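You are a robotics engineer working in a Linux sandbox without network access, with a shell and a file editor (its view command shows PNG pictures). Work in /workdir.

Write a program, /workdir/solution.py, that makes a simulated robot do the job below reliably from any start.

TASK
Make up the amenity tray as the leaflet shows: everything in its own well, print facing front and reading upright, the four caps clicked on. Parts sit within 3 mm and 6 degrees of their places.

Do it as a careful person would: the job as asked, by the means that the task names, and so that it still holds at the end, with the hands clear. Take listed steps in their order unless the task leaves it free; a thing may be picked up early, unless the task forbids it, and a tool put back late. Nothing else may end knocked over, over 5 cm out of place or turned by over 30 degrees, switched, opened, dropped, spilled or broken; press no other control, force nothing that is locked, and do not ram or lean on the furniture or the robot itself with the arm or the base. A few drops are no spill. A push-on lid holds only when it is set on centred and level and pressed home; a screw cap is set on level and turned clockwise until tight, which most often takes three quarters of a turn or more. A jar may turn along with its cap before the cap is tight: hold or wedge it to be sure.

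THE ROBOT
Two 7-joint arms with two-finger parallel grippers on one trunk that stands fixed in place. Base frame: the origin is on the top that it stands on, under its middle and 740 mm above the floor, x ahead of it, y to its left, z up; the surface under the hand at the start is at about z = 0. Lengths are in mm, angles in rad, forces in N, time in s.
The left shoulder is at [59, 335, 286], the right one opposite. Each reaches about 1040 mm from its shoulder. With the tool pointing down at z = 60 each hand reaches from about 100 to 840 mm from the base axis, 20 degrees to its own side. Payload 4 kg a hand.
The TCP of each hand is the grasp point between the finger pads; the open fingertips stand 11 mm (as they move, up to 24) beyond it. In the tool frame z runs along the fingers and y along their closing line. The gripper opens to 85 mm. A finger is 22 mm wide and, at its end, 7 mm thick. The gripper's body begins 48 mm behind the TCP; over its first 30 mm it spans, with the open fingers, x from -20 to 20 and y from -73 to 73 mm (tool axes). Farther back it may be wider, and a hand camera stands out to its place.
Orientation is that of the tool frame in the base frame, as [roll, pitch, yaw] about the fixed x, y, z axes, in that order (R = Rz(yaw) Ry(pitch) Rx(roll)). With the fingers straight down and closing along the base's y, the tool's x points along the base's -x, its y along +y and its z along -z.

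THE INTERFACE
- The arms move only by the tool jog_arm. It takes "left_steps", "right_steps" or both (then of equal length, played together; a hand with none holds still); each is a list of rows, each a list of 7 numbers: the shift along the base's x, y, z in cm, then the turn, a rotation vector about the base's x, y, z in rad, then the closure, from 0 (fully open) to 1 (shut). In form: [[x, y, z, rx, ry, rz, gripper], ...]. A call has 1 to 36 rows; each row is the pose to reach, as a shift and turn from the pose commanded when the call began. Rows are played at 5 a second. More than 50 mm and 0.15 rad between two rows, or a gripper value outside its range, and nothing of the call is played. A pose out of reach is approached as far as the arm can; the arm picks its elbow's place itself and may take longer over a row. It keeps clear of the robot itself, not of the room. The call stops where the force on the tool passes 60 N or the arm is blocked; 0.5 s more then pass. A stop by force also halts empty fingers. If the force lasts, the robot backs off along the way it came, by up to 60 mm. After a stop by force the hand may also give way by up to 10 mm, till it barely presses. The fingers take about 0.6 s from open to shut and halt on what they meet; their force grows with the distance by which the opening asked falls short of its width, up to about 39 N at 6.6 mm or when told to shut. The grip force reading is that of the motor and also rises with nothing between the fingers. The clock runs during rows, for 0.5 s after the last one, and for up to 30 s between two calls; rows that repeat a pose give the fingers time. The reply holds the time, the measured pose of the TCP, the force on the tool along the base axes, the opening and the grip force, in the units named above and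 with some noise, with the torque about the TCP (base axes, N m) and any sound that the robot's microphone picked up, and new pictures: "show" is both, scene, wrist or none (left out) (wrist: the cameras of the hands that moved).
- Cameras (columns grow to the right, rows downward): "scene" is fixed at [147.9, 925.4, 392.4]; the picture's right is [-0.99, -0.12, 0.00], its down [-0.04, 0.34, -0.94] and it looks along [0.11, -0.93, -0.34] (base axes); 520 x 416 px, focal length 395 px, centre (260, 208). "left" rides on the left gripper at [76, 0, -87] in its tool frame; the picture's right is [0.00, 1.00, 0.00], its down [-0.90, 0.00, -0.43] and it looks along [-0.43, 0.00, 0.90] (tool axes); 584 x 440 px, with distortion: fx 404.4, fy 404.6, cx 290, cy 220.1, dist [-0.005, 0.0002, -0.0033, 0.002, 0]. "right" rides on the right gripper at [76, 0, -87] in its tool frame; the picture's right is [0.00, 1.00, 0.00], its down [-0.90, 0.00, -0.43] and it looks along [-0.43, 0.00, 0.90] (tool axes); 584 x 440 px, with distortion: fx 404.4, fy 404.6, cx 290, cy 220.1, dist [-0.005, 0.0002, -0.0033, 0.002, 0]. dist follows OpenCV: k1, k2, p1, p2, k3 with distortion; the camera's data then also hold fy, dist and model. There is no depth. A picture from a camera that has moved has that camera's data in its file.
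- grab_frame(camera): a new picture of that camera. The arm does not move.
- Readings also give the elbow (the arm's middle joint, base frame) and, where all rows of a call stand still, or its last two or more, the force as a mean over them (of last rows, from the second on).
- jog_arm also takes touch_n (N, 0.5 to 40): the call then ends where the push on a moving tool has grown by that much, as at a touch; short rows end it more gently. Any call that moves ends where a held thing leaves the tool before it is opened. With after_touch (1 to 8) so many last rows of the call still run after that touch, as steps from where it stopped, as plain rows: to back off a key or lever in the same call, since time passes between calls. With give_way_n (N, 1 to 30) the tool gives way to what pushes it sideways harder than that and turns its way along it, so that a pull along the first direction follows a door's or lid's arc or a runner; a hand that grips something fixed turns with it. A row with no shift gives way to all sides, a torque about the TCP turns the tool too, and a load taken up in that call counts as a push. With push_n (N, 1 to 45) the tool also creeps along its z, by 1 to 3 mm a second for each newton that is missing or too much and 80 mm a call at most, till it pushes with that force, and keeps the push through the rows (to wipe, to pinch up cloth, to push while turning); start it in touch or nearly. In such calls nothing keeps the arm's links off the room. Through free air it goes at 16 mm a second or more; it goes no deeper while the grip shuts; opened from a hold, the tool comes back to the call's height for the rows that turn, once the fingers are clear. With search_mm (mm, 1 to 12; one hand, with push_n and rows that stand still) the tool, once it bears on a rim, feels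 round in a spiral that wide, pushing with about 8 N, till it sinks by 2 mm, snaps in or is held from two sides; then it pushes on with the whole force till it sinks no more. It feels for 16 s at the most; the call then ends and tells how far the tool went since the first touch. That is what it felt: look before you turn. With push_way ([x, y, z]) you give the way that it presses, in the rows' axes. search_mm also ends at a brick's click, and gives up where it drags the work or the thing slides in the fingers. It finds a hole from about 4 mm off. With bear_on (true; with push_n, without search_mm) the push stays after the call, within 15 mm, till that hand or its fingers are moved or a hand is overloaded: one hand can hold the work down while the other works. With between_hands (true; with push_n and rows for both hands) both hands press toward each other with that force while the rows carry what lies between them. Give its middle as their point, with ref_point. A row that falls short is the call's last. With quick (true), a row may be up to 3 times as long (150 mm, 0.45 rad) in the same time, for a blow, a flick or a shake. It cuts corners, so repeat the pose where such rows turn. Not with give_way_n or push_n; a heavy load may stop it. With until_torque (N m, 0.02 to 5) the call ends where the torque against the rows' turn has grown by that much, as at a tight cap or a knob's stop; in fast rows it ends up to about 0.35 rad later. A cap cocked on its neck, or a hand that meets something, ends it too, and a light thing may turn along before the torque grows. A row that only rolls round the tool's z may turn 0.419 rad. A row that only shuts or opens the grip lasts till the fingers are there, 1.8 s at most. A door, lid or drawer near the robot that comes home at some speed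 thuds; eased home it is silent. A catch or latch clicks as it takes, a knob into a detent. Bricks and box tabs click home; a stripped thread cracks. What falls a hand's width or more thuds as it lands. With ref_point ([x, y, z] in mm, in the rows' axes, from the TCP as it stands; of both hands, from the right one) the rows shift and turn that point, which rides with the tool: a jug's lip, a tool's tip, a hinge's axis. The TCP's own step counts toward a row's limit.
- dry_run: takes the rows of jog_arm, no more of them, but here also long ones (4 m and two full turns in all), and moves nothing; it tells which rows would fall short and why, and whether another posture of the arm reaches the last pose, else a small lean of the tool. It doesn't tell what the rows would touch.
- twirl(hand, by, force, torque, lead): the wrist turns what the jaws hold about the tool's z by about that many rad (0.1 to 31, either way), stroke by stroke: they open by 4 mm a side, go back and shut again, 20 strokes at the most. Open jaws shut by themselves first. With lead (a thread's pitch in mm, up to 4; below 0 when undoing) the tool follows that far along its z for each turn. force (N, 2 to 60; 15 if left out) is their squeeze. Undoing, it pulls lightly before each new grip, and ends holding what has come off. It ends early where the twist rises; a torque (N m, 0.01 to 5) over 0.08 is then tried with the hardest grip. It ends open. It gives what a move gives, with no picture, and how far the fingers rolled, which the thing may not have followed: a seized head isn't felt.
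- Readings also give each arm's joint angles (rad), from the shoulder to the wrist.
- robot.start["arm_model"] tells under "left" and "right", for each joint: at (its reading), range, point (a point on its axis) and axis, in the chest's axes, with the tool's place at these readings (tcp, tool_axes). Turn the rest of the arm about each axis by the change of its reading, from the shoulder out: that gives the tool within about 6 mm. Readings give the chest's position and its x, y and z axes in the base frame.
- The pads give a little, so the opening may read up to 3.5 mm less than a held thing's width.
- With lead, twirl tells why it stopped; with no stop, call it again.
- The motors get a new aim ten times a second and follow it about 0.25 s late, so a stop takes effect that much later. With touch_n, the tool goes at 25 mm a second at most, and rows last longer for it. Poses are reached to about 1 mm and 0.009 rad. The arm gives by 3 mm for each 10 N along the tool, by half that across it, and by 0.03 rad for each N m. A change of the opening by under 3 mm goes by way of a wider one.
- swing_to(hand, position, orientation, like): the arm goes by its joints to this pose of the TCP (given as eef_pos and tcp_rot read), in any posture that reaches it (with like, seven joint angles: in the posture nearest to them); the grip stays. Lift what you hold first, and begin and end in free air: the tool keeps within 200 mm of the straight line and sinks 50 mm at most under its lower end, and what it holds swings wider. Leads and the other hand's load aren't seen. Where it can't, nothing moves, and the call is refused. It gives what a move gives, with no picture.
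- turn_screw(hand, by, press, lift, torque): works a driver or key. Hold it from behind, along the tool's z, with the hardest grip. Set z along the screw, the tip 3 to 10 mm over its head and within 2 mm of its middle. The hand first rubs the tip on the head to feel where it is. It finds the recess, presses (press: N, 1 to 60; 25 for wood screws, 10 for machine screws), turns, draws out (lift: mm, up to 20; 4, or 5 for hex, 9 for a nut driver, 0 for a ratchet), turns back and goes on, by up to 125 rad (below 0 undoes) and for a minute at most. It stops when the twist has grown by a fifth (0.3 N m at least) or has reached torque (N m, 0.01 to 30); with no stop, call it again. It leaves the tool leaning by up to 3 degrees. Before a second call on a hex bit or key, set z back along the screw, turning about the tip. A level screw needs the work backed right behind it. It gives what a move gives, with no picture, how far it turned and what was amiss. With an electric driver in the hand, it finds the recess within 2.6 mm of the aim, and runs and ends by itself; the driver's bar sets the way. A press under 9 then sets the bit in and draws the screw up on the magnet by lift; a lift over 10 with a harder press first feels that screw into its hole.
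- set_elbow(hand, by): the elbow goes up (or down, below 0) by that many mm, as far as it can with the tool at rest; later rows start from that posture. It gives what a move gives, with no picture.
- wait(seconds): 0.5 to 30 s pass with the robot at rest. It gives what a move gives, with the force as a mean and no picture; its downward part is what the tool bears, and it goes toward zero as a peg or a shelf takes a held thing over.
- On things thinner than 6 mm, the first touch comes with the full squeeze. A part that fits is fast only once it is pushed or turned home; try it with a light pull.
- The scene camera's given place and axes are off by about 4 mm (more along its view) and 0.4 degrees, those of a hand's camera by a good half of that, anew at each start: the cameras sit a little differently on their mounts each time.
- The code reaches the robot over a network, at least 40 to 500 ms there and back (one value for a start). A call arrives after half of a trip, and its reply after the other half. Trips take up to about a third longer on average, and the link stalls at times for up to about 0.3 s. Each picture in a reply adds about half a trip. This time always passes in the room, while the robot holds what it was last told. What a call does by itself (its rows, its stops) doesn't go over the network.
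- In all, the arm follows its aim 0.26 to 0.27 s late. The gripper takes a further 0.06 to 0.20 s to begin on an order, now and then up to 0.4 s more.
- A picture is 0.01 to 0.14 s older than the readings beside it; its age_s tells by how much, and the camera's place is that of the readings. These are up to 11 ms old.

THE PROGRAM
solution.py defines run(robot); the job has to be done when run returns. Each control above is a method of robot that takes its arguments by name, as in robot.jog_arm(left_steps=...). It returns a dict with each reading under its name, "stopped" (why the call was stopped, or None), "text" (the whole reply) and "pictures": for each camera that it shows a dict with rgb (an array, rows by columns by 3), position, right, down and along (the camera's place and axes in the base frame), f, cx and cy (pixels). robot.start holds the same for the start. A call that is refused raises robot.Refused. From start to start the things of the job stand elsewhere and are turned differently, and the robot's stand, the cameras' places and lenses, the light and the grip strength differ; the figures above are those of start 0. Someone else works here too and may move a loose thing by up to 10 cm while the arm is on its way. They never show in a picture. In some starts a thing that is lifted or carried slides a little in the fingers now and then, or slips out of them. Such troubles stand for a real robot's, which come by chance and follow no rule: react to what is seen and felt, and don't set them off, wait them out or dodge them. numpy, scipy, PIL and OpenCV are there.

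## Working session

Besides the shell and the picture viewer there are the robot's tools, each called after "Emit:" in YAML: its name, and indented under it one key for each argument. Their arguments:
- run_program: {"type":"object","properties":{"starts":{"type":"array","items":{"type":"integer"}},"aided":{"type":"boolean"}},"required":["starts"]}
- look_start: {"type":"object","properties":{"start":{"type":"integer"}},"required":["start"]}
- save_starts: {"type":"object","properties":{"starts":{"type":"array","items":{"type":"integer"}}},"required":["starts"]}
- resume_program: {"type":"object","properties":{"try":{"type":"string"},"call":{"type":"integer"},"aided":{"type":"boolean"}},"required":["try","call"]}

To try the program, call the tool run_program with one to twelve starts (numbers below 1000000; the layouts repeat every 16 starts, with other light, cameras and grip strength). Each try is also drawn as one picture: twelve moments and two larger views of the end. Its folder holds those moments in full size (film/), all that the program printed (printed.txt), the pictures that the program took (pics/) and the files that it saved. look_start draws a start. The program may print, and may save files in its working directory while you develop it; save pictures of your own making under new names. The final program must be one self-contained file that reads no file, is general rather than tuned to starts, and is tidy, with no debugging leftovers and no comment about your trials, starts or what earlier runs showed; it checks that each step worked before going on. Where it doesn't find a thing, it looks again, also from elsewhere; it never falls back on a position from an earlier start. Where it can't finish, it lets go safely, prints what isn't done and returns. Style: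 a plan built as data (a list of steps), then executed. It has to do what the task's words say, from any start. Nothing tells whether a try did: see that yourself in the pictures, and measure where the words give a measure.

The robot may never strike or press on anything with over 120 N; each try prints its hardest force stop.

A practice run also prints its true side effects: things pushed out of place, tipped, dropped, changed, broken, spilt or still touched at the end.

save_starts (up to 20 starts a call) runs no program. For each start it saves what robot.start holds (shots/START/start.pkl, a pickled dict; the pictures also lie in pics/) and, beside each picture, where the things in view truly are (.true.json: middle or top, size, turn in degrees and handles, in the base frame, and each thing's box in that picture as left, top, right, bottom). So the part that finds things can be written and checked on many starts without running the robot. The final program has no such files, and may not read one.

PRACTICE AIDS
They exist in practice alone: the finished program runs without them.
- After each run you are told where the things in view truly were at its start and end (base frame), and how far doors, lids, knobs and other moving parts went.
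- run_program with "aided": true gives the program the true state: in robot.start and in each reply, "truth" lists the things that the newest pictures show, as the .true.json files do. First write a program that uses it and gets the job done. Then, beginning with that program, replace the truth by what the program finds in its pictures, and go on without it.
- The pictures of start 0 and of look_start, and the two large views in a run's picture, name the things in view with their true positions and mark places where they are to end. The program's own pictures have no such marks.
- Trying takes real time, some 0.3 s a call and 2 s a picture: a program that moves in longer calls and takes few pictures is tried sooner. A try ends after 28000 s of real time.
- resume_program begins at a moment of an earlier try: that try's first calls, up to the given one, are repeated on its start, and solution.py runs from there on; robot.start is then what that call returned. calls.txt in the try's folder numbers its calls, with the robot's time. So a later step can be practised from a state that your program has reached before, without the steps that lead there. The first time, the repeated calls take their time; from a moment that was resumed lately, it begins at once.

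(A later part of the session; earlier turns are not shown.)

```bash
cd /workdir && cat src/f_arm.py src/g_plan.py src/h_room.py
```

```text
# ------------------------------------------------------------------ the arms

UPPER_ARM, FOREARM, WRIST_TO_TCP = 421.0, 314.0, 309.5
SHOULDERS = {"left": np.array([60.0, 330.0, 286.0]), "right": np.array([60.0, -330.0, 286.0])}
REST_JOINTS = [-0.8, 0.2, 0.0, 1.6, 0.0, 1.3, 2.0]
ROBOT_BODY = [
    *(cylinder(52, 0, 180, x, y) for x, y, _ in SHOULDERS.values()),
    *(cylinder(72, 180, 345, x, y) for x, y, _ in SHOULDERS.values()),
    cylinder(56, 0, 100),
    Solid(shift(-10, 0, 113), (103, 38, 20)),
    cylinder(26, 0, 900).moved(shift(z=110) @ turn(Y * -0.22)),
]


class Arm:
    """One arm: what it can reach, what it reads, and its moves along lists of poses."""

    def __init__(self, robot, side):
        self.robot, self.side = robot, side
        self.shoulder = SHOULDERS[side]
        self.outward = np.sign(self.shoulder[1])
        self.reply = robot.start
        self.aim = self.pose
        self.opening = FULL_OPENING
        self.lens_fix = np.eye(4)
        self.colour_cast = np.zeros(2)
        self.heard = ""
        self.rest = standing(330, self.outward * 600, self.outward * 1.9, 330) @ DOWN

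    def read(self, name):
        return self.reply[f"{self.side}_{name}"]

    @property
    def pose(self):
        return make_pose(Rotation.from_euler("xyz", self.read("tcp_rot")).as_matrix(), self.read("eef_pos"))

    def posture(self, poses):
        """With the elbow up: the wrist's distance from the shoulder, its bend and its roll."""
        along = poses[..., :3, 2]
        span = poses[..., :3, 3] - along * WRIST_TO_TCP - self.shoulder
        reach, way = length(span), unit(span)
        cosine = np.clip((UPPER_ARM ** 2 + reach ** 2 - FOREARM ** 2) / (2 * UPPER_ARM * reach), -1, 1)[..., None]
        elbow = UPPER_ARM * (way * cosine + unit(Z - way * way[..., 2:]) * np.sqrt(1 - cosine ** 2))
        forearm = unit(span - elbow)
        local = np.einsum("...i,...ij->...j", forearm, poses[..., :3, :3])
        roll = self.outward * np.arctan2(-local[..., 1], local[..., 0])
        return reach, np.arccos(np.clip(local[..., 2], -1, 1)), roll

    def reaches(self, poses):
        reach, bend, _ = self.posture(poses)
        return (reach > 252) & (reach < 720) & (bend > 0.25) & (bend < 1.95)

    def rows(self, poses):
        closure = round(1 - self.opening / FULL_OPENING, 3)
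        rows, last = [], np.zeros(3)
        for pose in poses:
            vector = turn_vector(pose @ inverse(self.aim))
            last = min((vector + unit(vector) * 2 * np.pi * k for k in (0, -1, 1)), key=lambda v: length(v - last))
            rows.append([*np.round((pose - self.aim)[:3, 3] / 10, 2).tolist(), *np.round(last, 4).tolist(), closure])
        return rows

    def could_follow(self, poses, onward=()):
        sparse = [*poses[::-max(3, len(poses) // 30 + 1)][::-1], *onward]
        try:
            return "fall short" not in self.robot.dry_run(**{f"{self.side}_steps": self.rows(sparse)})["text"]
        except self.robot.Refused:
            return False

    def follow(self, poses, **options):
        """Play one row for each pose; the options hold for the last call. Gives why it stopped, or None."""
        poses = list(poses)
        while poses:
            rows = self.rows(poses[:36])
            count = next((i for i, row in enumerate(rows) if length(np.array(row[3:6])) > 3.0), len(rows))
            aim, poses = poses[count - 1], poses[count:]
            try:
                self.reply = self.robot.jog_arm(**{f"{self.side}_steps": rows[:count]}, **({} if poses else options))
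            except self.robot.Refused as refusal:
                raise Trouble(str(refusal)) from refusal
            self.heard += str(self.reply.get("heard") or "")
            miss = max(length((self.pose - aim)[:3, 3]), 100 * angle_between(self.pose, aim))
            self.aim = self.pose if miss > 3 or self.reply["stopped"] else aim
            if miss > 8 or self.reply["stopped"]:
                return self.reply["stopped"] or "the arm fell short"
        return None

    def line(self, goal, step=40.0, **options):
        """Move straight to a pose near by."""
        vector, way = turn_vector(goal @ inverse(self.aim)), (goal - self.aim)[:3, 3]
        count = int(max(length(way) / step, length(vector) / 0.13)) + 1
        return self.follow([make_pose((turn(vector * t) @ self.aim)[:3, :3], self.aim[:3, 3] + way * t)
                            for t in np.arange(1, count + 1) / count], **options)

    def settle(self, goal, points, within):
        """Correct the aim till the readings put these points (tool frame) straight over their places at the goal.

        Every move ends a little off its aim, and a tiny one is ignored; so the hand bobs till one ends well.
        """
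        for count in range(16):
            misses = carry(goal, points) - carry(self.pose, points)
            twist = turn_vector(goal @ inverse(self.pose))
            if length(misses.mean(0)) > 9 or length(twist) > 0.09:
                raise Trouble("the hand did not get where it should be")
            if max(*length(misses * (1, 1, 0.2)), 45 * length(twist)) < within + 0.04 * count:
                return
            pivot, gain = carry(self.aim, points.mean(0)), max(0.8 / (count + 1), 0.25)
            aim = shift(*(pivot + gain * misses.mean(0))) @ turn(gain * twist) @ shift(*-pivot) @ self.aim
            self.follow([shift(z=2) @ aim, aim])

    def sink(self, depth, push, **options):
        """Creep down, which keeps the place across, by about so much or till the tool pushes with this force."""
        self.follow([self.aim] * min(int(depth / (0.37 * push)) + 2, 36), push_n=push, push_way=[0, 0, -1], **options)
        self.aim = self.pose

    def grip(self, opening):
        self.opening = float(np.clip(opening, 0.0, FULL_OPENING))
        self.follow([self.aim] * 2)

    @property
    def grips_something(self):
        return self.read("width") > self.opening + 1.2

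    @property
    def twist(self):
        """How far the upper arm has wound up about its own axis."""
        return abs(self.read("joint angles")[2])

    def unwind(self):
        """Swing to the rest pose, in the posture that leaves the joints most room."""
        with suppress(self.robot.Refused):
            self.reply = self.robot.swing_to(
                hand=self.side, position=self.rest[:3, 3].tolist(), like=REST_JOINTS,
                orientation=Rotation.from_matrix(self.rest[:3, :3]).as_euler("xyz").tolist())
            self.aim = self.pose

    def route(self, stops, winding=0, swung=False, step=46):
        """Poses through the stops, straight or swung round the shoulder, with so many extra full turns."""
        def numbers(pose):
            offset, yaw = pose[:3, 3] - self.shoulder, yaw_of(pose @ DOWN)
            bearing = np.arctan2(offset[1], offset[0]) if swung else 0.0
            lean = turn_vector(turn(Z * -bearing) @ pose @ DOWN @ turn(Z * (bearing - yaw)))
            return np.r_[carry(turn(Z * -bearing), offset), lean, bearing, yaw]

        def pose_at(n):
            return shift(*self.shoulder) @ turn(Z * n[6]) @ nudge(n[:6]) @ turn(Z * (n[7] - n[6])) @ DOWN

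        knots, poses = [numbers(stop) for stop in stops], [stops[0]]
        for a, b in zip(knots, knots[1:]):
            d = b - a
            d[7] = wrap(d[7]) + winding * 2 * np.pi
            far = length(d[:3]) + abs(d[6]) * max(a[0], b[0])
            angle = abs(d[7]) + length(d[3:6]) + abs(d[6]) * max(length(a[3:6]), length(b[3:6]))
            count = int(np.ceil(max(far / step, angle / 0.14) - 1e-3))
            poses += [pose_at(a + d * (i + 1) / count) for i in range(count)]
        return np.array(poses)

    def roll_needed(self, poses):
        """The farthest that the last joint would have to go on this route."""
        roll = np.unwrap(self.posture(poses)[2])
        if np.allclose(poses[0], self.aim):
            roll += 2 * np.pi * np.round((self.read("joint angles")[6] - roll[0]) / (2 * np.pi))
        return max(abs(roll[-1]), np.max(np.abs(roll)) - 0.8)


# ------------------------------------------------------------------ planning moves

CRUISE = 108.0  # above everything that stands on the table or the tray
LANE, STANDOFF, LIFT = 380.0, 75.0, 26.0
RELEASE_PLAY = 7
# How much wider than a part the fingers open, and how far off their middle it may be: with room, and in a tight spot.
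PICK_STYLES = [(16, (0,)), (6, (0, 4, -4, 8, -8))]


def looking_at(point, heading, slant, distance, roll=0.0):
    """The tool's pose that has the point in the free middle of the hand's picture, seen so far off the vertical."""
    eye = shift(*point) @ turn(Z * heading) @ turn(Y * -slant) @ shift(z=distance) @ turn(Z * roll)
    return eye @ turn(Y * 0.36) @ DOWN @ shift(*-CAMERA)


@dataclass
class Hold:
    """A way to take a part to a target: the tool's pose in the part's frame at either end."""
    arm: Arm
    width: float
    opening: float
    first: np.ndarray
    last: np.ndarray  # differs from the first by a turn that the part's symmetry allows
    target: np.ndarray


def stance_cost(arm, tool, opening, solids, ground):
    """How awkward it is to come to this pose and to leave it again; infinite if it can't be done."""
    if tool[2, 2] > -0.24 or abs(tool[2, 1]) > 0.6:
        return np.inf
    sweep = np.array([tool @ shift(z=-back) for back in (0, 20, 45, STANDOFF)] + [shift(z=up) @ tool for up in (30, 100)])
    points, radii = hand_balls(min(opening, FULL_OPENING))
    if not arm.reaches(sweep).all() or clearance(carry(tool, points), radii, ground) < 1.2:
        return np.inf
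    gap = clearance(carry(sweep, points), radii, solids, 12.0)
    if gap < 1.2:
        return np.inf
    reach, bend, roll = arm.posture(tool)
    lean = lean_of(tool @ DOWN)
    return ((12 - gap) ** 2 / 12 + 4 * lean + 20 * max(lean - 0.8, 0) + 4 * max(abs(roll) - 2.6, 0)
            + 5 * max(0.5 - bend, 0) + max(reach - 620, 285 - reach, 0) / 15)


def drawn_up(kind, grasp, width, pose, ground, play):
    """The grasp, drawn up the part as far as keeps the fingertips clear of what the part lies on or in."""
    def tips(tool, opening):
        points, radii = hand_balls(opening)
        return carry(pose @ tool, points[radii == 0])

    def above(level):
        up = pose[2, :3] - grasp[:3, 1] * (pose[2, :3] @ grasp[:3, 1])
        return shift(*up * max(level + 1.3 - tips(grasp, width)[:, 2].min(), 0) / max(up @ up, 0.1)) @ grasp

    low, high = above(kind.shape.foot(pose)), above(TRAY_TOP)
    is_caught = clearance(np.vstack([tips(low, width), tips(low, width + play)]), 0, ground, 2.0) < 1.2
    return high if is_caught and clearance(carry(high, PAD + (0, width / 2, fingertip(width))), 0, kind.solids) < 0.03 else low


def choose_hold(arms, part, targets, play, offsets, solids, ground):
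    """The least awkward hold that takes the part to one of the targets (pairs of cost and pose), or None."""
    kind = part.kind

    def easiest(arm, pose, grasp, opening, shunned=()):
        count = kind.turns if abs(pose[2, 2]) > 0.99 else 1
        twins = [turn(Z * 2 * np.pi * i / count) for i in range(count)]
        costs = [stance_cost(arm, pose @ twin @ grasp, opening, solids, ground) for twin in twins]
        costs = [cost + 0.1 * angle_between(pose @ twin @ grasp, arm.aim)
                 + sum(1 + 8 * np.exp(-(angle_between(twin @ grasp, hold.first) / 0.5) ** 2)
                       for hold in shunned if hold.arm is arm) if cost < np.inf else cost
                 for cost, twin in zip(costs, twins)]
        return min(costs), twins[np.argmin(costs)]

    def picks(pose, grasps, shunned=()):
        for (reluctance, width, grasp), offset in itertools.product(grasps, offsets):
            if (pose @ grasp)[2, 2] < 0 and abs((pose @ grasp)[2, 1]) < 0.6:
                grasp = drawn_up(kind, grasp @ shift(x=offset), width, pose, ground, play)
                for arm in arms:
                    cost, twin = easiest(arm, pose, grasp, width + play, shunned)
                    yield reluctance + abs(offset) / 2 + cost + max(-arm.outward * pose[1, 3], 0) / 100, arm, width, grasp, twin

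    best, lowest = None, np.inf
    ways = sorted(picks(part.pose, kind.grasps, part.failed_holds), key=lambda way: way[0])
    from_above = [grasp for grasp in kind.grasps if grasp[2][2, 2] < -0.6]
    for extra, target in targets:
        if extra < lowest and target[2, 2] < 0.5 and ways and ways[0][0] < np.inf:  # it has to be stood up from there
            extra += min([20, *(way[0] for way in picks(target, from_above))])
        for cost, arm, width, grasp, twin in ways:
            if cost + extra < lowest and (target @ grasp)[2, 2] < 0:
                grasp = drawn_up(kind, grasp, width, target, ground, RELEASE_PLAY)
                more, last_twin = easiest(arm, target, grasp, width + RELEASE_PLAY)
                if (cost + extra + more < lowest
                        and stance_cost(arm, part.pose @ twin @ grasp, width + play, solids, ground) < np.inf):
                    best = Hold(arm, width, min(width + play, FULL_OPENING), twin @ grasp, last_twin @ grasp, target)
                    lowest = cost + extra + more
    return best


def clear_routes(arm, start, goal, solids, load=()):
    """Lists of poses that take the hand, and the edges of its load, clear of everything to the goal."""
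    points, radii = hand_balls(round(max(arm.opening, arm.read("width"))))
    points, radii = np.vstack([points, *load]), np.r_[radii, np.zeros(len(load))]

    def is_clear(poses, ends, margin):
        needed = min(clearance(carry(poses[ends], points), radii, solids, 16.0) - 1, margin)
        return arm.reaches(poses[2:]).all() and clearance(carry(poses, points), radii, solids, 16.0) >= needed

    def exits(pose, level, margin):
        """Ways up to a level and, if need be, aside and on to the open lane down the middle of the table."""
        for share, aside in itertools.product((0, 0.5, 1), (0, 90, -90)):
            for back in (0, STANDOFF):
                drawn = pose @ shift(z=-back)
                up = shift(z=max(level - np.min(carry(drawn, points)[:, 2] - radii), 0)) @ drawn
                across = share * (LANE - carry(up, -120 * Z)[0])
                poses = arm.route([pose, drawn, up, shift(y=aside) @ up, shift(across, aside) @ up])
                if is_clear(poses, [0], margin):
                    yield poses
                    break

    direct = arm.route([start, goal], step=20)
    if len(direct) < 6 and is_clear(direct, [0, -1], 12):
        yield direct
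    for margin, level in itertools.product((12, 1.5), (CRUISE, CRUISE + 70, 290, 380)):
        pairs = itertools.product(exits(start, level, margin), exits(goal, level, margin))
        for (out, back), swung, winding in itertools.product(
                sorted(pairs, key=lambda pair: sum(map(len, pair))), (False, True), (0, -1, 1)):
            across = arm.route([out[-1], back[-1]], winding, swung)
            poses = np.concatenate([out, across[1:], back[::-1][1:]])
            if arm.roll_needed(poses) < 3.3 and is_clear(across, [0, -1], margin):
                yield poses


# ------------------------------------------------------------------ what is known of the room

class Room:
    """Where the tray, the parts and the fixtures are, as the pictures last showed them."""

    def __init__(self, parts):
        self.parts = parts
        self.tray = self.table = self.in_hand = None
        self.fixtures = ROBOT_BODY + [block(600, 2000, 275).moved(shift(x=880))]  # the leaflet is somewhere there
        self.card_block = []
        self.tray_seen_by = {}

    def named(self, name):
        return next((part for part in self.parts if part.name == name), None)

    def goal(self, part):
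        """Where the part is to end: in its well, or on the part that takes it."""
        under = self.named(part.rests_on)
        return self.tray @ part.place if under is None else under.pose @ inverse(under.place) @ part.place

    def obstacles(self, *but):
        return self.fixtures + self.card_block + [s for part in self.parts if part not in but for s in part.solids]

    def solids(self, *but):
        return self.obstacles(*but) + ([] if self.tray is None else [TRAY.moved(self.tray)])

    def mates(self, part):
        """The parts that this one rests on or carries when the tray is made up."""
        return [other for other in self.parts if other.placed and (other.name == part.rests_on or other.rests_on == part.name)]

    def surroundings(self, part):
        """What a hand has to keep away from as it handles a part, and what its fingertips may come close to."""
        mates = self.mates(part)
        return self.obstacles(part, *mates), [TABLE, TRAY.moved(self.tray), *(s for mate in mates for s in mate.solids)]

    def free_spots(self, part):
        """Places on the table with room round them, in easy reach of a hand that also reaches the part's goal."""
        spots = MAP_CELLS[::8, ::8].reshape(-1, 3)
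        spots = spots[self.on_table(spots, 100) & (spots[:, 0] > 180)]
        strays = [cylinder(120, 0, 90, *other.last_place[:2]) for other in self.parts
                  if other.pose is None and other.last_place is not None]
        room = np.min([solid.distance(spots + 5 * Z) for solid in self.solids(part) + strays], 0)
        goal = carry(self.tray, part.place[:3, 3])
        strain = np.min([np.abs(length((spots - shoulder)[:, :2]) - 430) + 5 * max(length((goal - shoulder)[:2]) - 620, 0)
                         for shoulder in SHOULDERS.values()], 0)
        cost = strain + 0.4 * length(spots - part.middle) - 3 * np.minimum(room, 150)
        cost[room < part.kind.shape.size.max() / 2 + 30] = np.inf
        for _ in range(4):
            spot = spots[np.argmin(cost)]
            if cost.min() < np.inf:
                yield spot
            cost[length(spots - spot) < 200] = np.inf

    def stages(self, part):
        """Where the part could be set down for a new hold, as pairs of cost and pose; upright is cheapest."""
        stages = []
        if part.kind is CARD:
            stages = [(14, solid.pose @ standing(0, 0, yaw, CARD_FOOT - solid.pose[2, 3]))
                      for solid in self.card_block for yaw in (0, np.pi)]
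        for (number, spot), (holds, rest), yaw in itertools.product(
                enumerate(self.free_spots(part)), part.kind.rests, np.radians(range(0, 360, 45))):
            if np.abs(rest[:2, :3] @ part.kind.shape.size).min() > 10:
                stages.append((14 + 30 * holds + 2 * number, standing(*spot[:2], yaw) @ rest))
        stages = [(cost + sum(15 * (angle_between(pose, used) < 0.9) + 4 * (length((pose - used)[:3, 3]) < 100)
                              for used in part.stages_used), pose) for cost, pose in stages]
        return sorted(stages, key=lambda stage: stage[0])

    def on_table(self, places, margin):
        corners = self.table[:, 0]
        inward = unit(np.roll(corners, -1, 0) - corners)[:, ::-1] * (-1, 1)
        return np.min(places[..., :2] @ inward.T - np.sum(corners * inward, 1), -1) > margin

    def map_out(self, views):
        """Find the table, the wall behind it, the leaflet and the tray. Tells whether they were all seen."""
        tray, tray_mark = find_tray(views)
        leaflet, leaflet_mark = find_leaflet(views)
        if tray_mark < 0.45 or leaflet_mark < 0.35:
            return False
        self.tray, self.table = tray, find_table(views)
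        wall = block(200, 4000, 2000).moved(shift(x=self.table[..., 0].max() + 100))
        self.fixtures = [*ROBOT_BODY, wall, *(solid.moved(leaflet) for solid in LEAFLET_SOLIDS)]
        return True

    def sight_tray(self, views, guess=None, calibrate=False):
        """Measure the tray again. Gives the share of its edges that were found; an even one if too few are in view."""
        guess = self.tray if guess is None else guess
        if sum(view.sees(carry(guess, TRAY_EDGES[0]), self.obstacles(), 10).sum() for view in views) < 35:
            return 0.5
        tray, share = fit_tray(views, guess, self.obstacles(), calibrate)
        if share > 0.5:
            self.move_tray(tray)
            self.tray_seen_by[views[0].arm] = tray
        return share

    def move_tray(self, tray):
        for part in self.parts:
            if part.placed:
                part.pose = tray @ inverse(self.tray) @ part.pose
        self.tray = tray

    def hand_over(self, arm):
        """The arms' readings differ a little, so each one works with the tray as it last saw it itself."""
        tray = self.tray_seen_by.get(arm)
        if tray is not None and length((tray - self.tray)[:3, 3]) < 7:
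            self.move_tray(tray)

    def sight_parts(self, view):
        """Bring the loose parts up to date with a picture."""
        loose = [part for part in self.parts if not part.placed and part is not self.in_hand]
        for sort in dict.fromkeys((part.kind, part.colour) for part in loose):
            self.sight_twins(view, [part for part in loose if (part.kind, part.colour) == sort])

    def sight_twins(self, view, twins):
        """Look for parts that are alike, both where they were and standing anywhere on the table."""
        like, solids = twins[0], self.solids(*twins)
        found, gone = [], []
        for part in twins:
            part.in_view = False
            share = 0 if part.pose is None else share_in_view(view, part, part.pose, self.obstacles(*twins))
            if share > 0.55:
                pose, mark = sighting(view, part, part.pose, solids, 3.0)
                found.append((pose, mark + (0.5 if part.has_fallen else 0.15)))
                gone += [part] * int(share > 0.9 and mark < 0.4)
        rest = shift(z=CARD_FOOT if like.kind is CARD else 0)
        for guess in glass_guesses(view, 0.0) if like.kind is GLASS else patch_guesses(view, like, rest):
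            if (any(twin.pose is None or length(twin.middle - guess[:3, 3]) < 180 for twin in twins)
                    and SLAB.moved(self.tray).distance(guess[:3, 3] + Z) > 0
                    and self.has_room(like, guess, solids, 8) and share_in_view(view, like, guess, solids) > 0.7):
                found.append(sighting(view, like, guess, solids))
        for pose, mark in sorted(found, key=lambda pair: -pair[1]):
            if mark >= 1 and twins and self.has_room(like, pose, self.obstacles(*twins, *self.mates(like)), 4):
                middle = carry(pose, like.kind.shape.middle)
                part = min(twins, key=lambda twin: 30 if twin.pose is None else length(twin.middle - middle))
                twins.remove(part)
                self.note(part, pose)
        for part in set(gone) & set(twins):
            part.pose = None

    def has_room(self, part, pose, solids, overlap):
        """Whether the part could be there: over the table, and not inside something else."""
        shape = part.kind.shape
        inner = carry(pose, shape.middle + 0.6 * (shape.points[::3] - shape.middle))
        return self.on_table(inner.mean(0), 0) and clearance(inner, 0, solids) > -overlap

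    def note(self, part, pose):
        """Keep a part's new pose; if it was moved, its print has to be read again."""
        if part.pose is not None:
            pose = turned_like(part, pose, part.pose)
        part.oriented = part.oriented and part.pose is not None and distance_between(part, pose, part.pose) < 10
        part.pose, part.in_view = pose, True
        part.last_place = part.middle
        if part.kind is CARD and abs(pose[2, 3] - CARD_FOOT) < 0.1 and not part.has_fallen:
            self.card_block = [CARD_BLOCK.moved(pose @ shift(z=-CARD_FOOT))]
```

```bash
cd /workdir && cat src/e_stray.py; cat dev_common.py dev_job.py dev_drop.py mk.sh tr.sh pr.sh off.py ed.py
```

```text
# ------------------------------------------------------------------ finding what has fallen

class Evidence:
    """What a picture tells of a lost part: 1 where it has the part's colour, -1 where not, 0 where it can't tell."""

    def __init__(self, view, part, room):
        ground = view.on_level(np.dstack(np.meshgrid(*(np.arange(1.5, size, 4) for size in view.size))), 0.0)

        def not_behind(solids):
            free = in_sight(view.eye, ground, [solid.swollen(3) for solid in solids]) & room.on_table(ground, 3)
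            return cv2.resize(free.astype(np.float32), tuple(view.size)) * view.open_field

        pale = part.colour in ("white", "cream")
        unlike = [other for other in room.parts
                  if other.colour != part.colour and not (pale and (other.kind is BOTTLE or other.colour == "white"))]
        self.view = view
        self.own = view.colour("glass" if part.kind is GLASS else part.colour) * not_behind(room.obstacles(part, *unlike))
        self.own = cv2.morphologyEx(self.own, cv2.MORPH_OPEN, np.ones((3, 3)))
        if part.kind is BOTTLE:
            near = cv2.dilate(self.own, np.ones((int(32 * view.focal[0] / view.eye[2]),) * 2))
            self.own = np.maximum(self.own, near * view.colour("paper") * not_behind(room.obstacles(part)))
        self.own = cv2.morphologyEx(self.own, cv2.MORPH_CLOSE, np.ones((5, 5)))
        self.votes = self.own - (1 - self.own) * not_behind(room.obstacles(part))

    def spots(self, part):
        """Where patches of the colour lie that are large enough to be the part."""
        _, _, stats, centres = cv2.connectedComponentsWithStats((self.own > 0.5).astype(np.uint8))
        places = self.view.on_level(centres[1:], 18.0)
        areas = stats[1:, cv2.CC_STAT_AREA] * (length(places - self.view.eye) / self.view.focal[0]) ** 2
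        return list(places[areas > 0.25 * np.prod(np.sort(part.kind.shape.size)[1:])])


def tumbled_guesses(evidence, part, spot, ground):
    """Poses near a spot, in any attitude, at which the part covers its colour in all the pictures; and how well."""
    shape, chance = part.kind.shape, np.random.default_rng(0)
    points, normals = shape.skin[0] - shape.middle, shape.skin[1]

    def fittest(poses, blur):
        """The best of each row of poses (of the part's middle), and their marks."""
        placed = carry(poses, points)
        gap = np.min([solid.distance(placed[..., ::2, :]) for solid in ground], (0, -1))
        marks = np.minimum(0.05 * gap, -0.002 * gap)
        for each in evidence:
            facing = np.abs((unit(each.view.eye - poses[..., None, :3, 3]) @ poses[..., :3, :3])[..., 0, :] @ normals.T)
            votes = sample(cv2.GaussianBlur(each.votes, (0, 0), blur), each.view.project(placed))
            marks += np.mean(votes * facing, -1) * 2 / len(evidence)
        return poses[np.arange(len(poses)), marks.argmax(1)], marks.max(1)

    def stirred(poses, count, step, flat):
        """Rows of poses round each one, the first unchanged; flat ones only slide."""
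        steps = chance.normal(size=(len(poses), count, 6)) * step * np.linspace(0, 1.5, count)[:, None]
        steps[..., 3:] = steps[..., 3:] / shape.levers @ np.swapaxes(poses[:, :3, :3], 1, 2)
        steps[..., 2:5] *= not flat
        rows = np.repeat(poses[:, None], count, 1)
        rows[..., :3, :3] = Rotation.from_rotvec(steps[..., 3:].reshape(-1, 3)).as_matrix().reshape(-1, count, 3, 3) @ rows[..., :3, :3]
        rows[..., :3, 3] += steps[..., :3]
        return rows

    def refined(poses, flat):
        poses, marks = fittest(stirred(np.array(poses), 200, np.repeat([10, shape.levers.max()], 3), flat), 4)
        for step in np.geomspace(7, 0.4, 14):
            poses, marks = fittest(stirred(poses, 25 if flat else 60, step, flat), 0.7 + 0.5 * step)
        return list(zip(marks + 0.1 * flat, poses))

    resting = [shift(*spot[:2], level) @ rest @ shift(*shape.middle) for _, rest in part.kind.rests for level in LEVELS]
    found = refined(resting, flat=True) + refined(shift(*spot) @ QUARTER_TURNS, flat=False)
    found += refined(max(found, key=lambda pair: pair[0])[1] @ QUARTER_TURNS, flat=False)
    return [(mark, pose @ shift(*-shape.middle)) for mark, pose in sorted(found, key=lambda pair: -pair[0])]


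def find_tumbled(views, part, spot, room):
    """The pose in which a part lies near a spot, or None if the pictures don't show it there."""
    shape, solids = part.kind.shape, room.obstacles(part)

    def fitted(pose, slack):
        spread = slack * np.r_[1, 1, 1, (1, 1, not shape.round) / shape.levers]
        pose, support = fit_part(views, part, pose, pose @ shift(*shape.middle), spread, solids)
        return support + 0.05 * (lean_of(at_rest(part, pose) @ inverse(pose)) > 1e-6), pose

    def span(pose):
        return carry(pose, shape.vertices) @ np.array(list(itertools.product((-1, 0, 1), repeat=3))).T

    fits, tried, ground = [], [], [TABLE, TRAY.moved(room.tray), *room.card_block]
    for mark, guess in tumbled_guesses([Evidence(view, part, room) for view in views], part, spot, ground):
        if mark > 0.25 and len(tried) < 8 and all(np.abs(span(guess).max(0) - old).max() > 3 for old in tried):
            tried.append(span(guess).max(0))
            support, pose = fitted(guess, 1.5)
            fits.append((support + 0.4 * mark, pose))
    if not fits:
        return None
    pose = max(fits, key=lambda pair: pair[0])[1]
    flips = {tuple(np.abs(flip[:3, :3] @ shape.size).round()): flip for flip in shape.flips if not shape.round}
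    support, pose = max((fitted(at_rest(part, pose @ flip), 0.7) for flip in [np.eye(4), *flips.values()]), key=lambda pair: pair[0])
    if part.kind.hollow:
        upended = pose @ shift(*shape.middle) @ turn(X * np.pi) @ shift(*-shape.middle)
        pose = max((pose, upended), key=lambda twin: hollow_mark(views, part, twin, solids) + 0.1 * twin[2, 2])
    return at_rest(part, pose) if support > max(part.kind.sure[0] - 0.1, 0.62) else None


def hollow_mark(views, part, pose, solids):
    """Above zero if the pictures show the edge of the part's hollow where this pose has it, below if they don't."""
    *rings, facing, step = part.kind.hollow
    spots, mark = carry(pose, np.array(rings)), 0.0
    for view in views:
        seen = view.sees(spots, solids).all(0)
        if seen.mean() > 0.7 and (not facing or facing * unit(view.eye - spots.mean((0, 1))) @ pose[:3, 2] > 0.25):
            lighter, darker = np.log(sample(view.rgb, view.project(spots[:, seen])) + 10)
            mark += np.mean(np.clip((lighter - darker) / step - 0.3, 0, 1)) - 0.2
    return mark


def at_rest(part, pose):
    """The pose laid flat if it nearly lies flat, and a round part's turned so that its x is level."""
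    shape = part.kind.shape
    up = pose[2, :3]
    nearest = np.round(0.51 * up / np.abs(up).max())
    if shape.round and not nearest[2]:
        nearest = unit(up * (1, 1, 0))
    if nearest @ up > 0.997:
        pose = pose @ shift(*shape.middle) @ turn(np.cross(nearest, up)) @ shift(*-shape.middle)
    level = min(LEVELS, key=lambda level: abs(level - shape.foot(pose)))
    if abs(level - shape.foot(pose)) < 2 or shape.foot(pose) < 0:
        pose = shift(z=level - shape.foot(pose)) @ pose
    return pose @ turn(Z * np.arctan2(-pose[2, 0], pose[2, 1])) if shape.round else pose


import pickle, time
np.set_printoptions(suppress=True, precision=2, linewidth=200)
class Spy:
    """dev wrapper: keeps the truth and all pictures"""
    def __init__(s, robot):
        s.robot=robot; s.Refused=robot.Refused; s.start=robot.start; s.n=0; s.log=[]; s.truth={}; s.tag=''; s.note(robot.start)
    def note(s,r):
        if r.get('truth') and r.get('pictures'):
            s.last_truth=r['truth']
            for n in {t['name'] for t in r['truth']}: s.truth[n]=[t for t in r['truth'] if t['name']==n]
        if r.get('pictures'):
            s.log.append(dict(r,call=s.n,tag=s.tag,pictures={k:dict(v,rgb=cv2.imencode('.png',np.asarray(v['rgb']))[1]) for k,v in r['pictures'].items()}))
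    def __getattr__(s,k):
        def f(**kw):
            r=getattr(s.robot,k)(**kw); s.n+=1; s.text=r.get('text',''); s.note(r); return r
        return f
    def save(s): pickle.dump(s.log,open('log.pkl','wb'))
def true_pose(t): return standing(t['centre'][0],t['centre'][1],np.radians(t['yaw']),t['foot_top_z'][0])
def extra(r): return {k:v for k,v in r.items() if not any(w in k for w in('left_','right_','chest','text','truth','pictures','joints allow')) and v is not None}
def six(P): return np.r_[P[:3,3],np.degrees(turn_vector(P))]

# ---- dev tracing
_T={}
def note(*a):
    _T['f'].write('%4d %3d '%(_T['spy'].n,len(_T['spy'].log)-2)+' '.join(('%.2f'%x if isinstance(x,(float,np.floating)) else str(x)) for x in a)+'\n'); _T['f'].flush()
_print=print
def print(*a): note('PRINT',*a)
def truth_of(part,pose):
    tr=[t for t in getattr(_T['spy'],'last_truth',[]) if ('black cap' if part.kind is CAP else 'glass' if part.kind is GLASS else part.name) in t['name']]
    if not tr or pose is None: return ''
    m=carry(pose,part.kind.shape.middle); t=min(tr,key=lambda t:length(np.array(t['centre'])-m))
    return 'TRUE-EST %s yaw %.1f tilt %s'%(np.round(np.array(t['centre'])-m,1),np.degrees(wrap(np.radians(t['yaw'])-yaw_of(pose))),t['tilt'])
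def hook(owner,name,post=None,pre=None):
    f=owner[name] if isinstance(owner,dict) else getattr(owner,name)
    def g(*a,**k):
        s=pre(*a,**k) if pre else None
        r=f(*a,**k)
        if post: post(r,s,*a,**k)
        return r
    if isinstance(owner,dict): owner[name]=g
    else: setattr(owner,name,g)
G=globals()
def _do(j,p,*a): _T['part']=p; _T['spy'].tag=p.name; note('=====',p.name,'t=%s'%j.arm.reply['clock'])
hook(Job,'do',pre=_do)
def _view(r,s,v,arm):
    j=_T.get('job'); _T['spy'].log[-1].update(fix=arm.lens_fix,cast=arm.colour_cast,poses={p.name:p.pose for p in j.plan},placed=[p.name for p in j.plan if p.placed],tray=j.room.tray,held=j.held,in_hand=j.room.in_hand and j.room.in_hand.name,fixtures=[(s.pose,s.half,s.radius) for s in j.room.fixtures+j.room.card_block],table=j.room.table)
hook(View,'__init__',_view)
hook(Job,'__init__',lambda r,s,j,*a:_T.update(job=j))
hook(Job,'survey',lambda r,s,j:note('survey',[six(a.lens_fix) for a in j.arms],six(j.room.tray)[[0,1,5]],'missing',[p.name for p in j.plan if p.pose is None]))
hook(G,'sighting',lambda r,s,v,p,g,*a,**k:p is _T.get('part') and (r[1]>.9 and (p.pose is None or length((r[0]-p.pose)[:3,3])>5) or a[1:]) and note('  sight%s'%(a[1:] or [''])[0],six(r[0]),'moved',six(inverse(g)@r[0])[[0,1,5]],'mark',r[1],'sup',_T['sup'],truth_of(p,r[0])))
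hook(G,'fit_resting',lambda r,s,v,p,g,so,sl:sl==1.5 and note('  sight1.5 moved',six(inverse(g)@r[0])[[0,1,5]],'mark 0.00 sup',r[1],truth_of(p,r[0])))
hook(G,'fit_part',lambda r,s,*a,**k:_T.update(sup=r[1]))
hook(G,'read_print',lambda r,s,v,p,*a:note('  print',six(inverse(p.pose)@r[0])[3:],r[1],truth_of(p,r[0])))
hook(G,'fit_tray',lambda r,s,v,t,*a,**k:note('  tray',six(inverse(t)@r[0])[[0,1,5]],r[1]))
hook(G,'choose_hold',lambda r,s,a,p,*b,**kw:note('  hold',r and (r.arm.side,r.width,six(p.pose@r.first@DOWN).round(),six(r.target@r.last@DOWN).round())))
hook(Job,'measure_load',lambda r,s,j,p:note('  load',six(inverse(s)@j.held),'sup',_T['sup'],'w',j.view.opening,truth_of(p,j.view.tool@j.held)),lambda j,p:j.held)
def _fol(r,s,arm,poses,**o):
    j=_T['job']; p=j.room.in_hand
    if r or 'push_n' in o or arm.reply.get('heard'):
        note('  move',{k:v for k,v in o.items() if k!='push_way'},six(inverse(j.room.goal(p))@arm.pose@j.held) if p else six(arm.pose@DOWN),'w',arm.read('width'),(r or '').split('): ')[-1][:45],arm.reply.get('heard') or '')
hook(Arm,'follow',_fol)
hook(Arm,'unwind',lambda r,s,a:note('  UNWIND',s,a.read('joint angles'),a.reply['stopped']),lambda a:a.read('joint angles'))
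hook(Arm,'could_follow',lambda r,s,a,*b:r or note('  dry no',a.read('joint angles'),_T['spy'].text[-200:].replace('\n',' ')))
hook(G,'find_tumbled',lambda r,s,vs,p,spot,room:note('  tumbled',len(vs),spot.round(),'sup',_T['sup'],r is not None and (six(r).round(),round(p.kind.shape.foot(r),1)),truth_of(p,r if r is not None else shift(*spot))))
hook(Job,'check',pre=lambda j,p:note('  check'))
_run=run
def run(robot):
    robot=Spy(robot); _T.update(spy=robot,f=open('trace.txt','w'))
    try: _run(robot)
    except Exception as e:
        import traceback; note('CRASH',traceback.format_exc()); _print('CRASH',repr(e)[:80])
    finally: robot.save()

# ---- dev only: let things fall in mid-carry, to gather pictures of fallen parts
_rng=np.random.default_rng(); DROP_CHANCE=lambda p: .35 if p.kind in (CARD,DISH) else .12 if p.kind is BOTTLE else .2
_T['drop']=False; _T['dropped']=set()
def _sd(j,p,stage=None):
    if stage is None and p.name not in _T['dropped']:
        _T['dropped'].add(p.name); _T['drop']=_rng.random()<DROP_CHANCE(p)
hook(Job,'set_down',pre=_sd)
def _jog(s,**kw):
    f=Spy.__getattr__(s,'jog_arm'); key=[k for k in kw if k.endswith('_steps')][0]; rows=kw[key]
    if not _T['drop'] or len(rows)<9: return f(**kw)
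    _T['drop']=False; k=int(_rng.integers(1,len(rows)-5)); g=rows[0][6]; w=min(_T['job'].arm.read('width'),73)
    f(**{key:rows[:k]+[r[:6]+[max(1-(w+12)/85,0)] for r in rows[k:k+2]]})
    r=f(**{key:[[0,0,0,0,0,0,1-(w+12)/85],[0,0,3,0,0,0,1-(w+12)/85],[0,0,3,0,0,0,g],[0,0,3,0,0,0,g]]}); r['stopped']='DEV DROP row %d of %d'%(k,len(rows)); return r
Spy.jog_arm=_jog
#!/bin/bash
# mk.sh [dev files...] : build solution.py
cd /workdir; cat src/*.py "$@" > solution.py
#!/bin/bash
# tr.sh dir [from [to]] : compact trace
awk -v a=${2:-0} -v b=${3:-99999} '$1>=a && $1<=b' /workdir/runs/$1/trace.txt | sed 's/  */ /g; s/the force on the tool changed by as much as w/touch/; s/array//g; s/\[ /[/g; s/ \]/]/g; s/ ,/,/g; s/-0\. /0 /g; s/ 0\. / 0 /g; s/ 0\. / 0 /g' | cut -c1-200
#!/bin/bash
# pr.sh 012 : troubles of a batch
for d in /workdir/runs/$1_*; do b=$(basename $d); echo "## $b"; /workdir/tr.sh $b | grep -E "PRINT|CRASH" | grep -v "made up" | sed 's/PRINT //' | cut -c1-140 | uniq -c -f2 | sed 's/^ *1 //; s/^ *//' | head -${2:-14}; done
import sys,glob,time
sys.path.insert(0,"/workdir")
from logs import *
from mont import mont
for f in sorted(glob.glob('/workdir/src/*.py'))+['/workdir/dev_common.py']: exec(compile(open(f).read(),f,'exec'))
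class R: pass
def views_of(d):
    log=load(d); R.start=log[0]; arms={s:Arm(R,s) for s in SHOULDERS}; vs=[]
    for r in log[1:]:
        a=arms[list(r['pictures'])[0]]; a.reply=r; v=View(a); v.r=r; v.tag=r['tag']; v.truth=r.get('truth'); v.d=d; vs.append(v)
    for a in arms.values():
        a.colour_cast=colour_cast([v for v in vs if v.arm is a][:5])
        for v in vs:
            if v.arm is a and 'fix' in v.r: a.lens_fix=v.r['fix']
        if not any('fix' in v.r for v in vs): fit_tray([v for v in vs if v.arm is a and v.tag in('calib','')],true_pose(log[0]['truth'][0]),[],True)
    return vs
def draw(im,v,shape,pose,col=(0,0,255),S=1,o=(0,0)):
    for q in v.project(carry(pose,shape.edges(carry(inverse(pose),v.eye))[0])):
        q=(q-o+.5)*S-.5
        if 0<=q[0]<im.shape[1]-1 and 0<=q[1]<im.shape[0]-1: im[int(q[1]+.5),int(q[0]+.5)]=col
def tname(p): return 'black cap' if p.kind is CAP else 'glass' if p.kind is GLASS else p.name
def job_views(d,idx=None):
    log=pickle.load(open(d+'/log.pkl','rb')); R.start=log[0]; vs={}
    for i,r in enumerate(log[1:]):
        if idx is not None and not (idx(r) if callable(idx) else i in idx): continue
        for p in r['pictures'].values(): p['rgb']=cv2.imdecode(p['rgb'],1)
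        side=list(r['pictures'])[0]; a=Arm(R,side); a.reply=r
        last=[q for q in log[1:] if side in q['pictures'] and 'fix' in q][-1]; a.lens_fix=last['fix']; a.colour_cast=last['cast']
        v=View(a); v.r=r; v.tag=r['tag']; v.truth=r.get('truth') or []; v.d=d; v.i=i; vs[i]=v
        k=r if r.get('table') is not None else next((q for q in log[i+1:] if q.get('table') is not None),last)
        room=v.room=Room(make_plan()); room.tray=k['tray']; room.table=k['table']; room.fixtures=[Solid(*s) for s in k['fixtures'][:11]]; room.card_block=[Solid(*s) for s in k['fixtures'][11:]]
        for p in room.parts: p.pose=k['poses'].get(p.name); p.placed=p.name in k['placed']
        room.in_hand=room.named(k['in_hand']); v.held=k['held']
    return vs
def tru(v,p):
    return [true_pose(t) for t in v.truth if tname(p) in t['name']]
def crop(v,p,poses,R=80,S=3,c=None):
    c=v.project(carry(poses[0],p.kind.shape.middle) if c is None else c); o=np.clip(c.astype(int)-R,0,v.size-2*R)
    im=cv2.resize(img(v.r)[o[1]:o[1]+2*R,o[0]:o[0]+2*R],None,fx=S,fy=S,interpolation=cv2.INTER_CUBIC)
    for pose,col in zip(poses,[(255,0,0),(0,255,0),(0,255,255),(255,0,255)]):
        for q in v.project(carry(pose,p.kind.shape.edges(carry(inverse(pose),v.eye))[0])): cv2.circle(im,tuple(np.round((q-o+.5)*S-.5).astype(int)),1,col,-1)
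    cv2.putText(im,'%s %d'%(v.d[5:],v.i),(3,14),0,.5,(0,255,255),1)
    return im
def sub(f,*pairs):
    import glob
    f=(glob.glob('/workdir/src/'+f+'*') or [f])[0]
    s=open(f).read()
    for a,b in zip(pairs[::2],pairs[1::2]):
        assert s.count(a)==1,(f,a,s.count(a))
        s=s.replace(a,b)
    open(f,'w').write(s)
def between(f,a,b,new):
    import glob
    f=(glob.glob('/workdir/src/'+f+'*') or [f])[0]
    s=open(f).read(); assert s.count(a)==1,(f,a,s.count(a)); i=s.index(a); j=s.index(b,i+1) if b else len(s)
    open(f,'w').write(s[:i]+new+s[j:])
```

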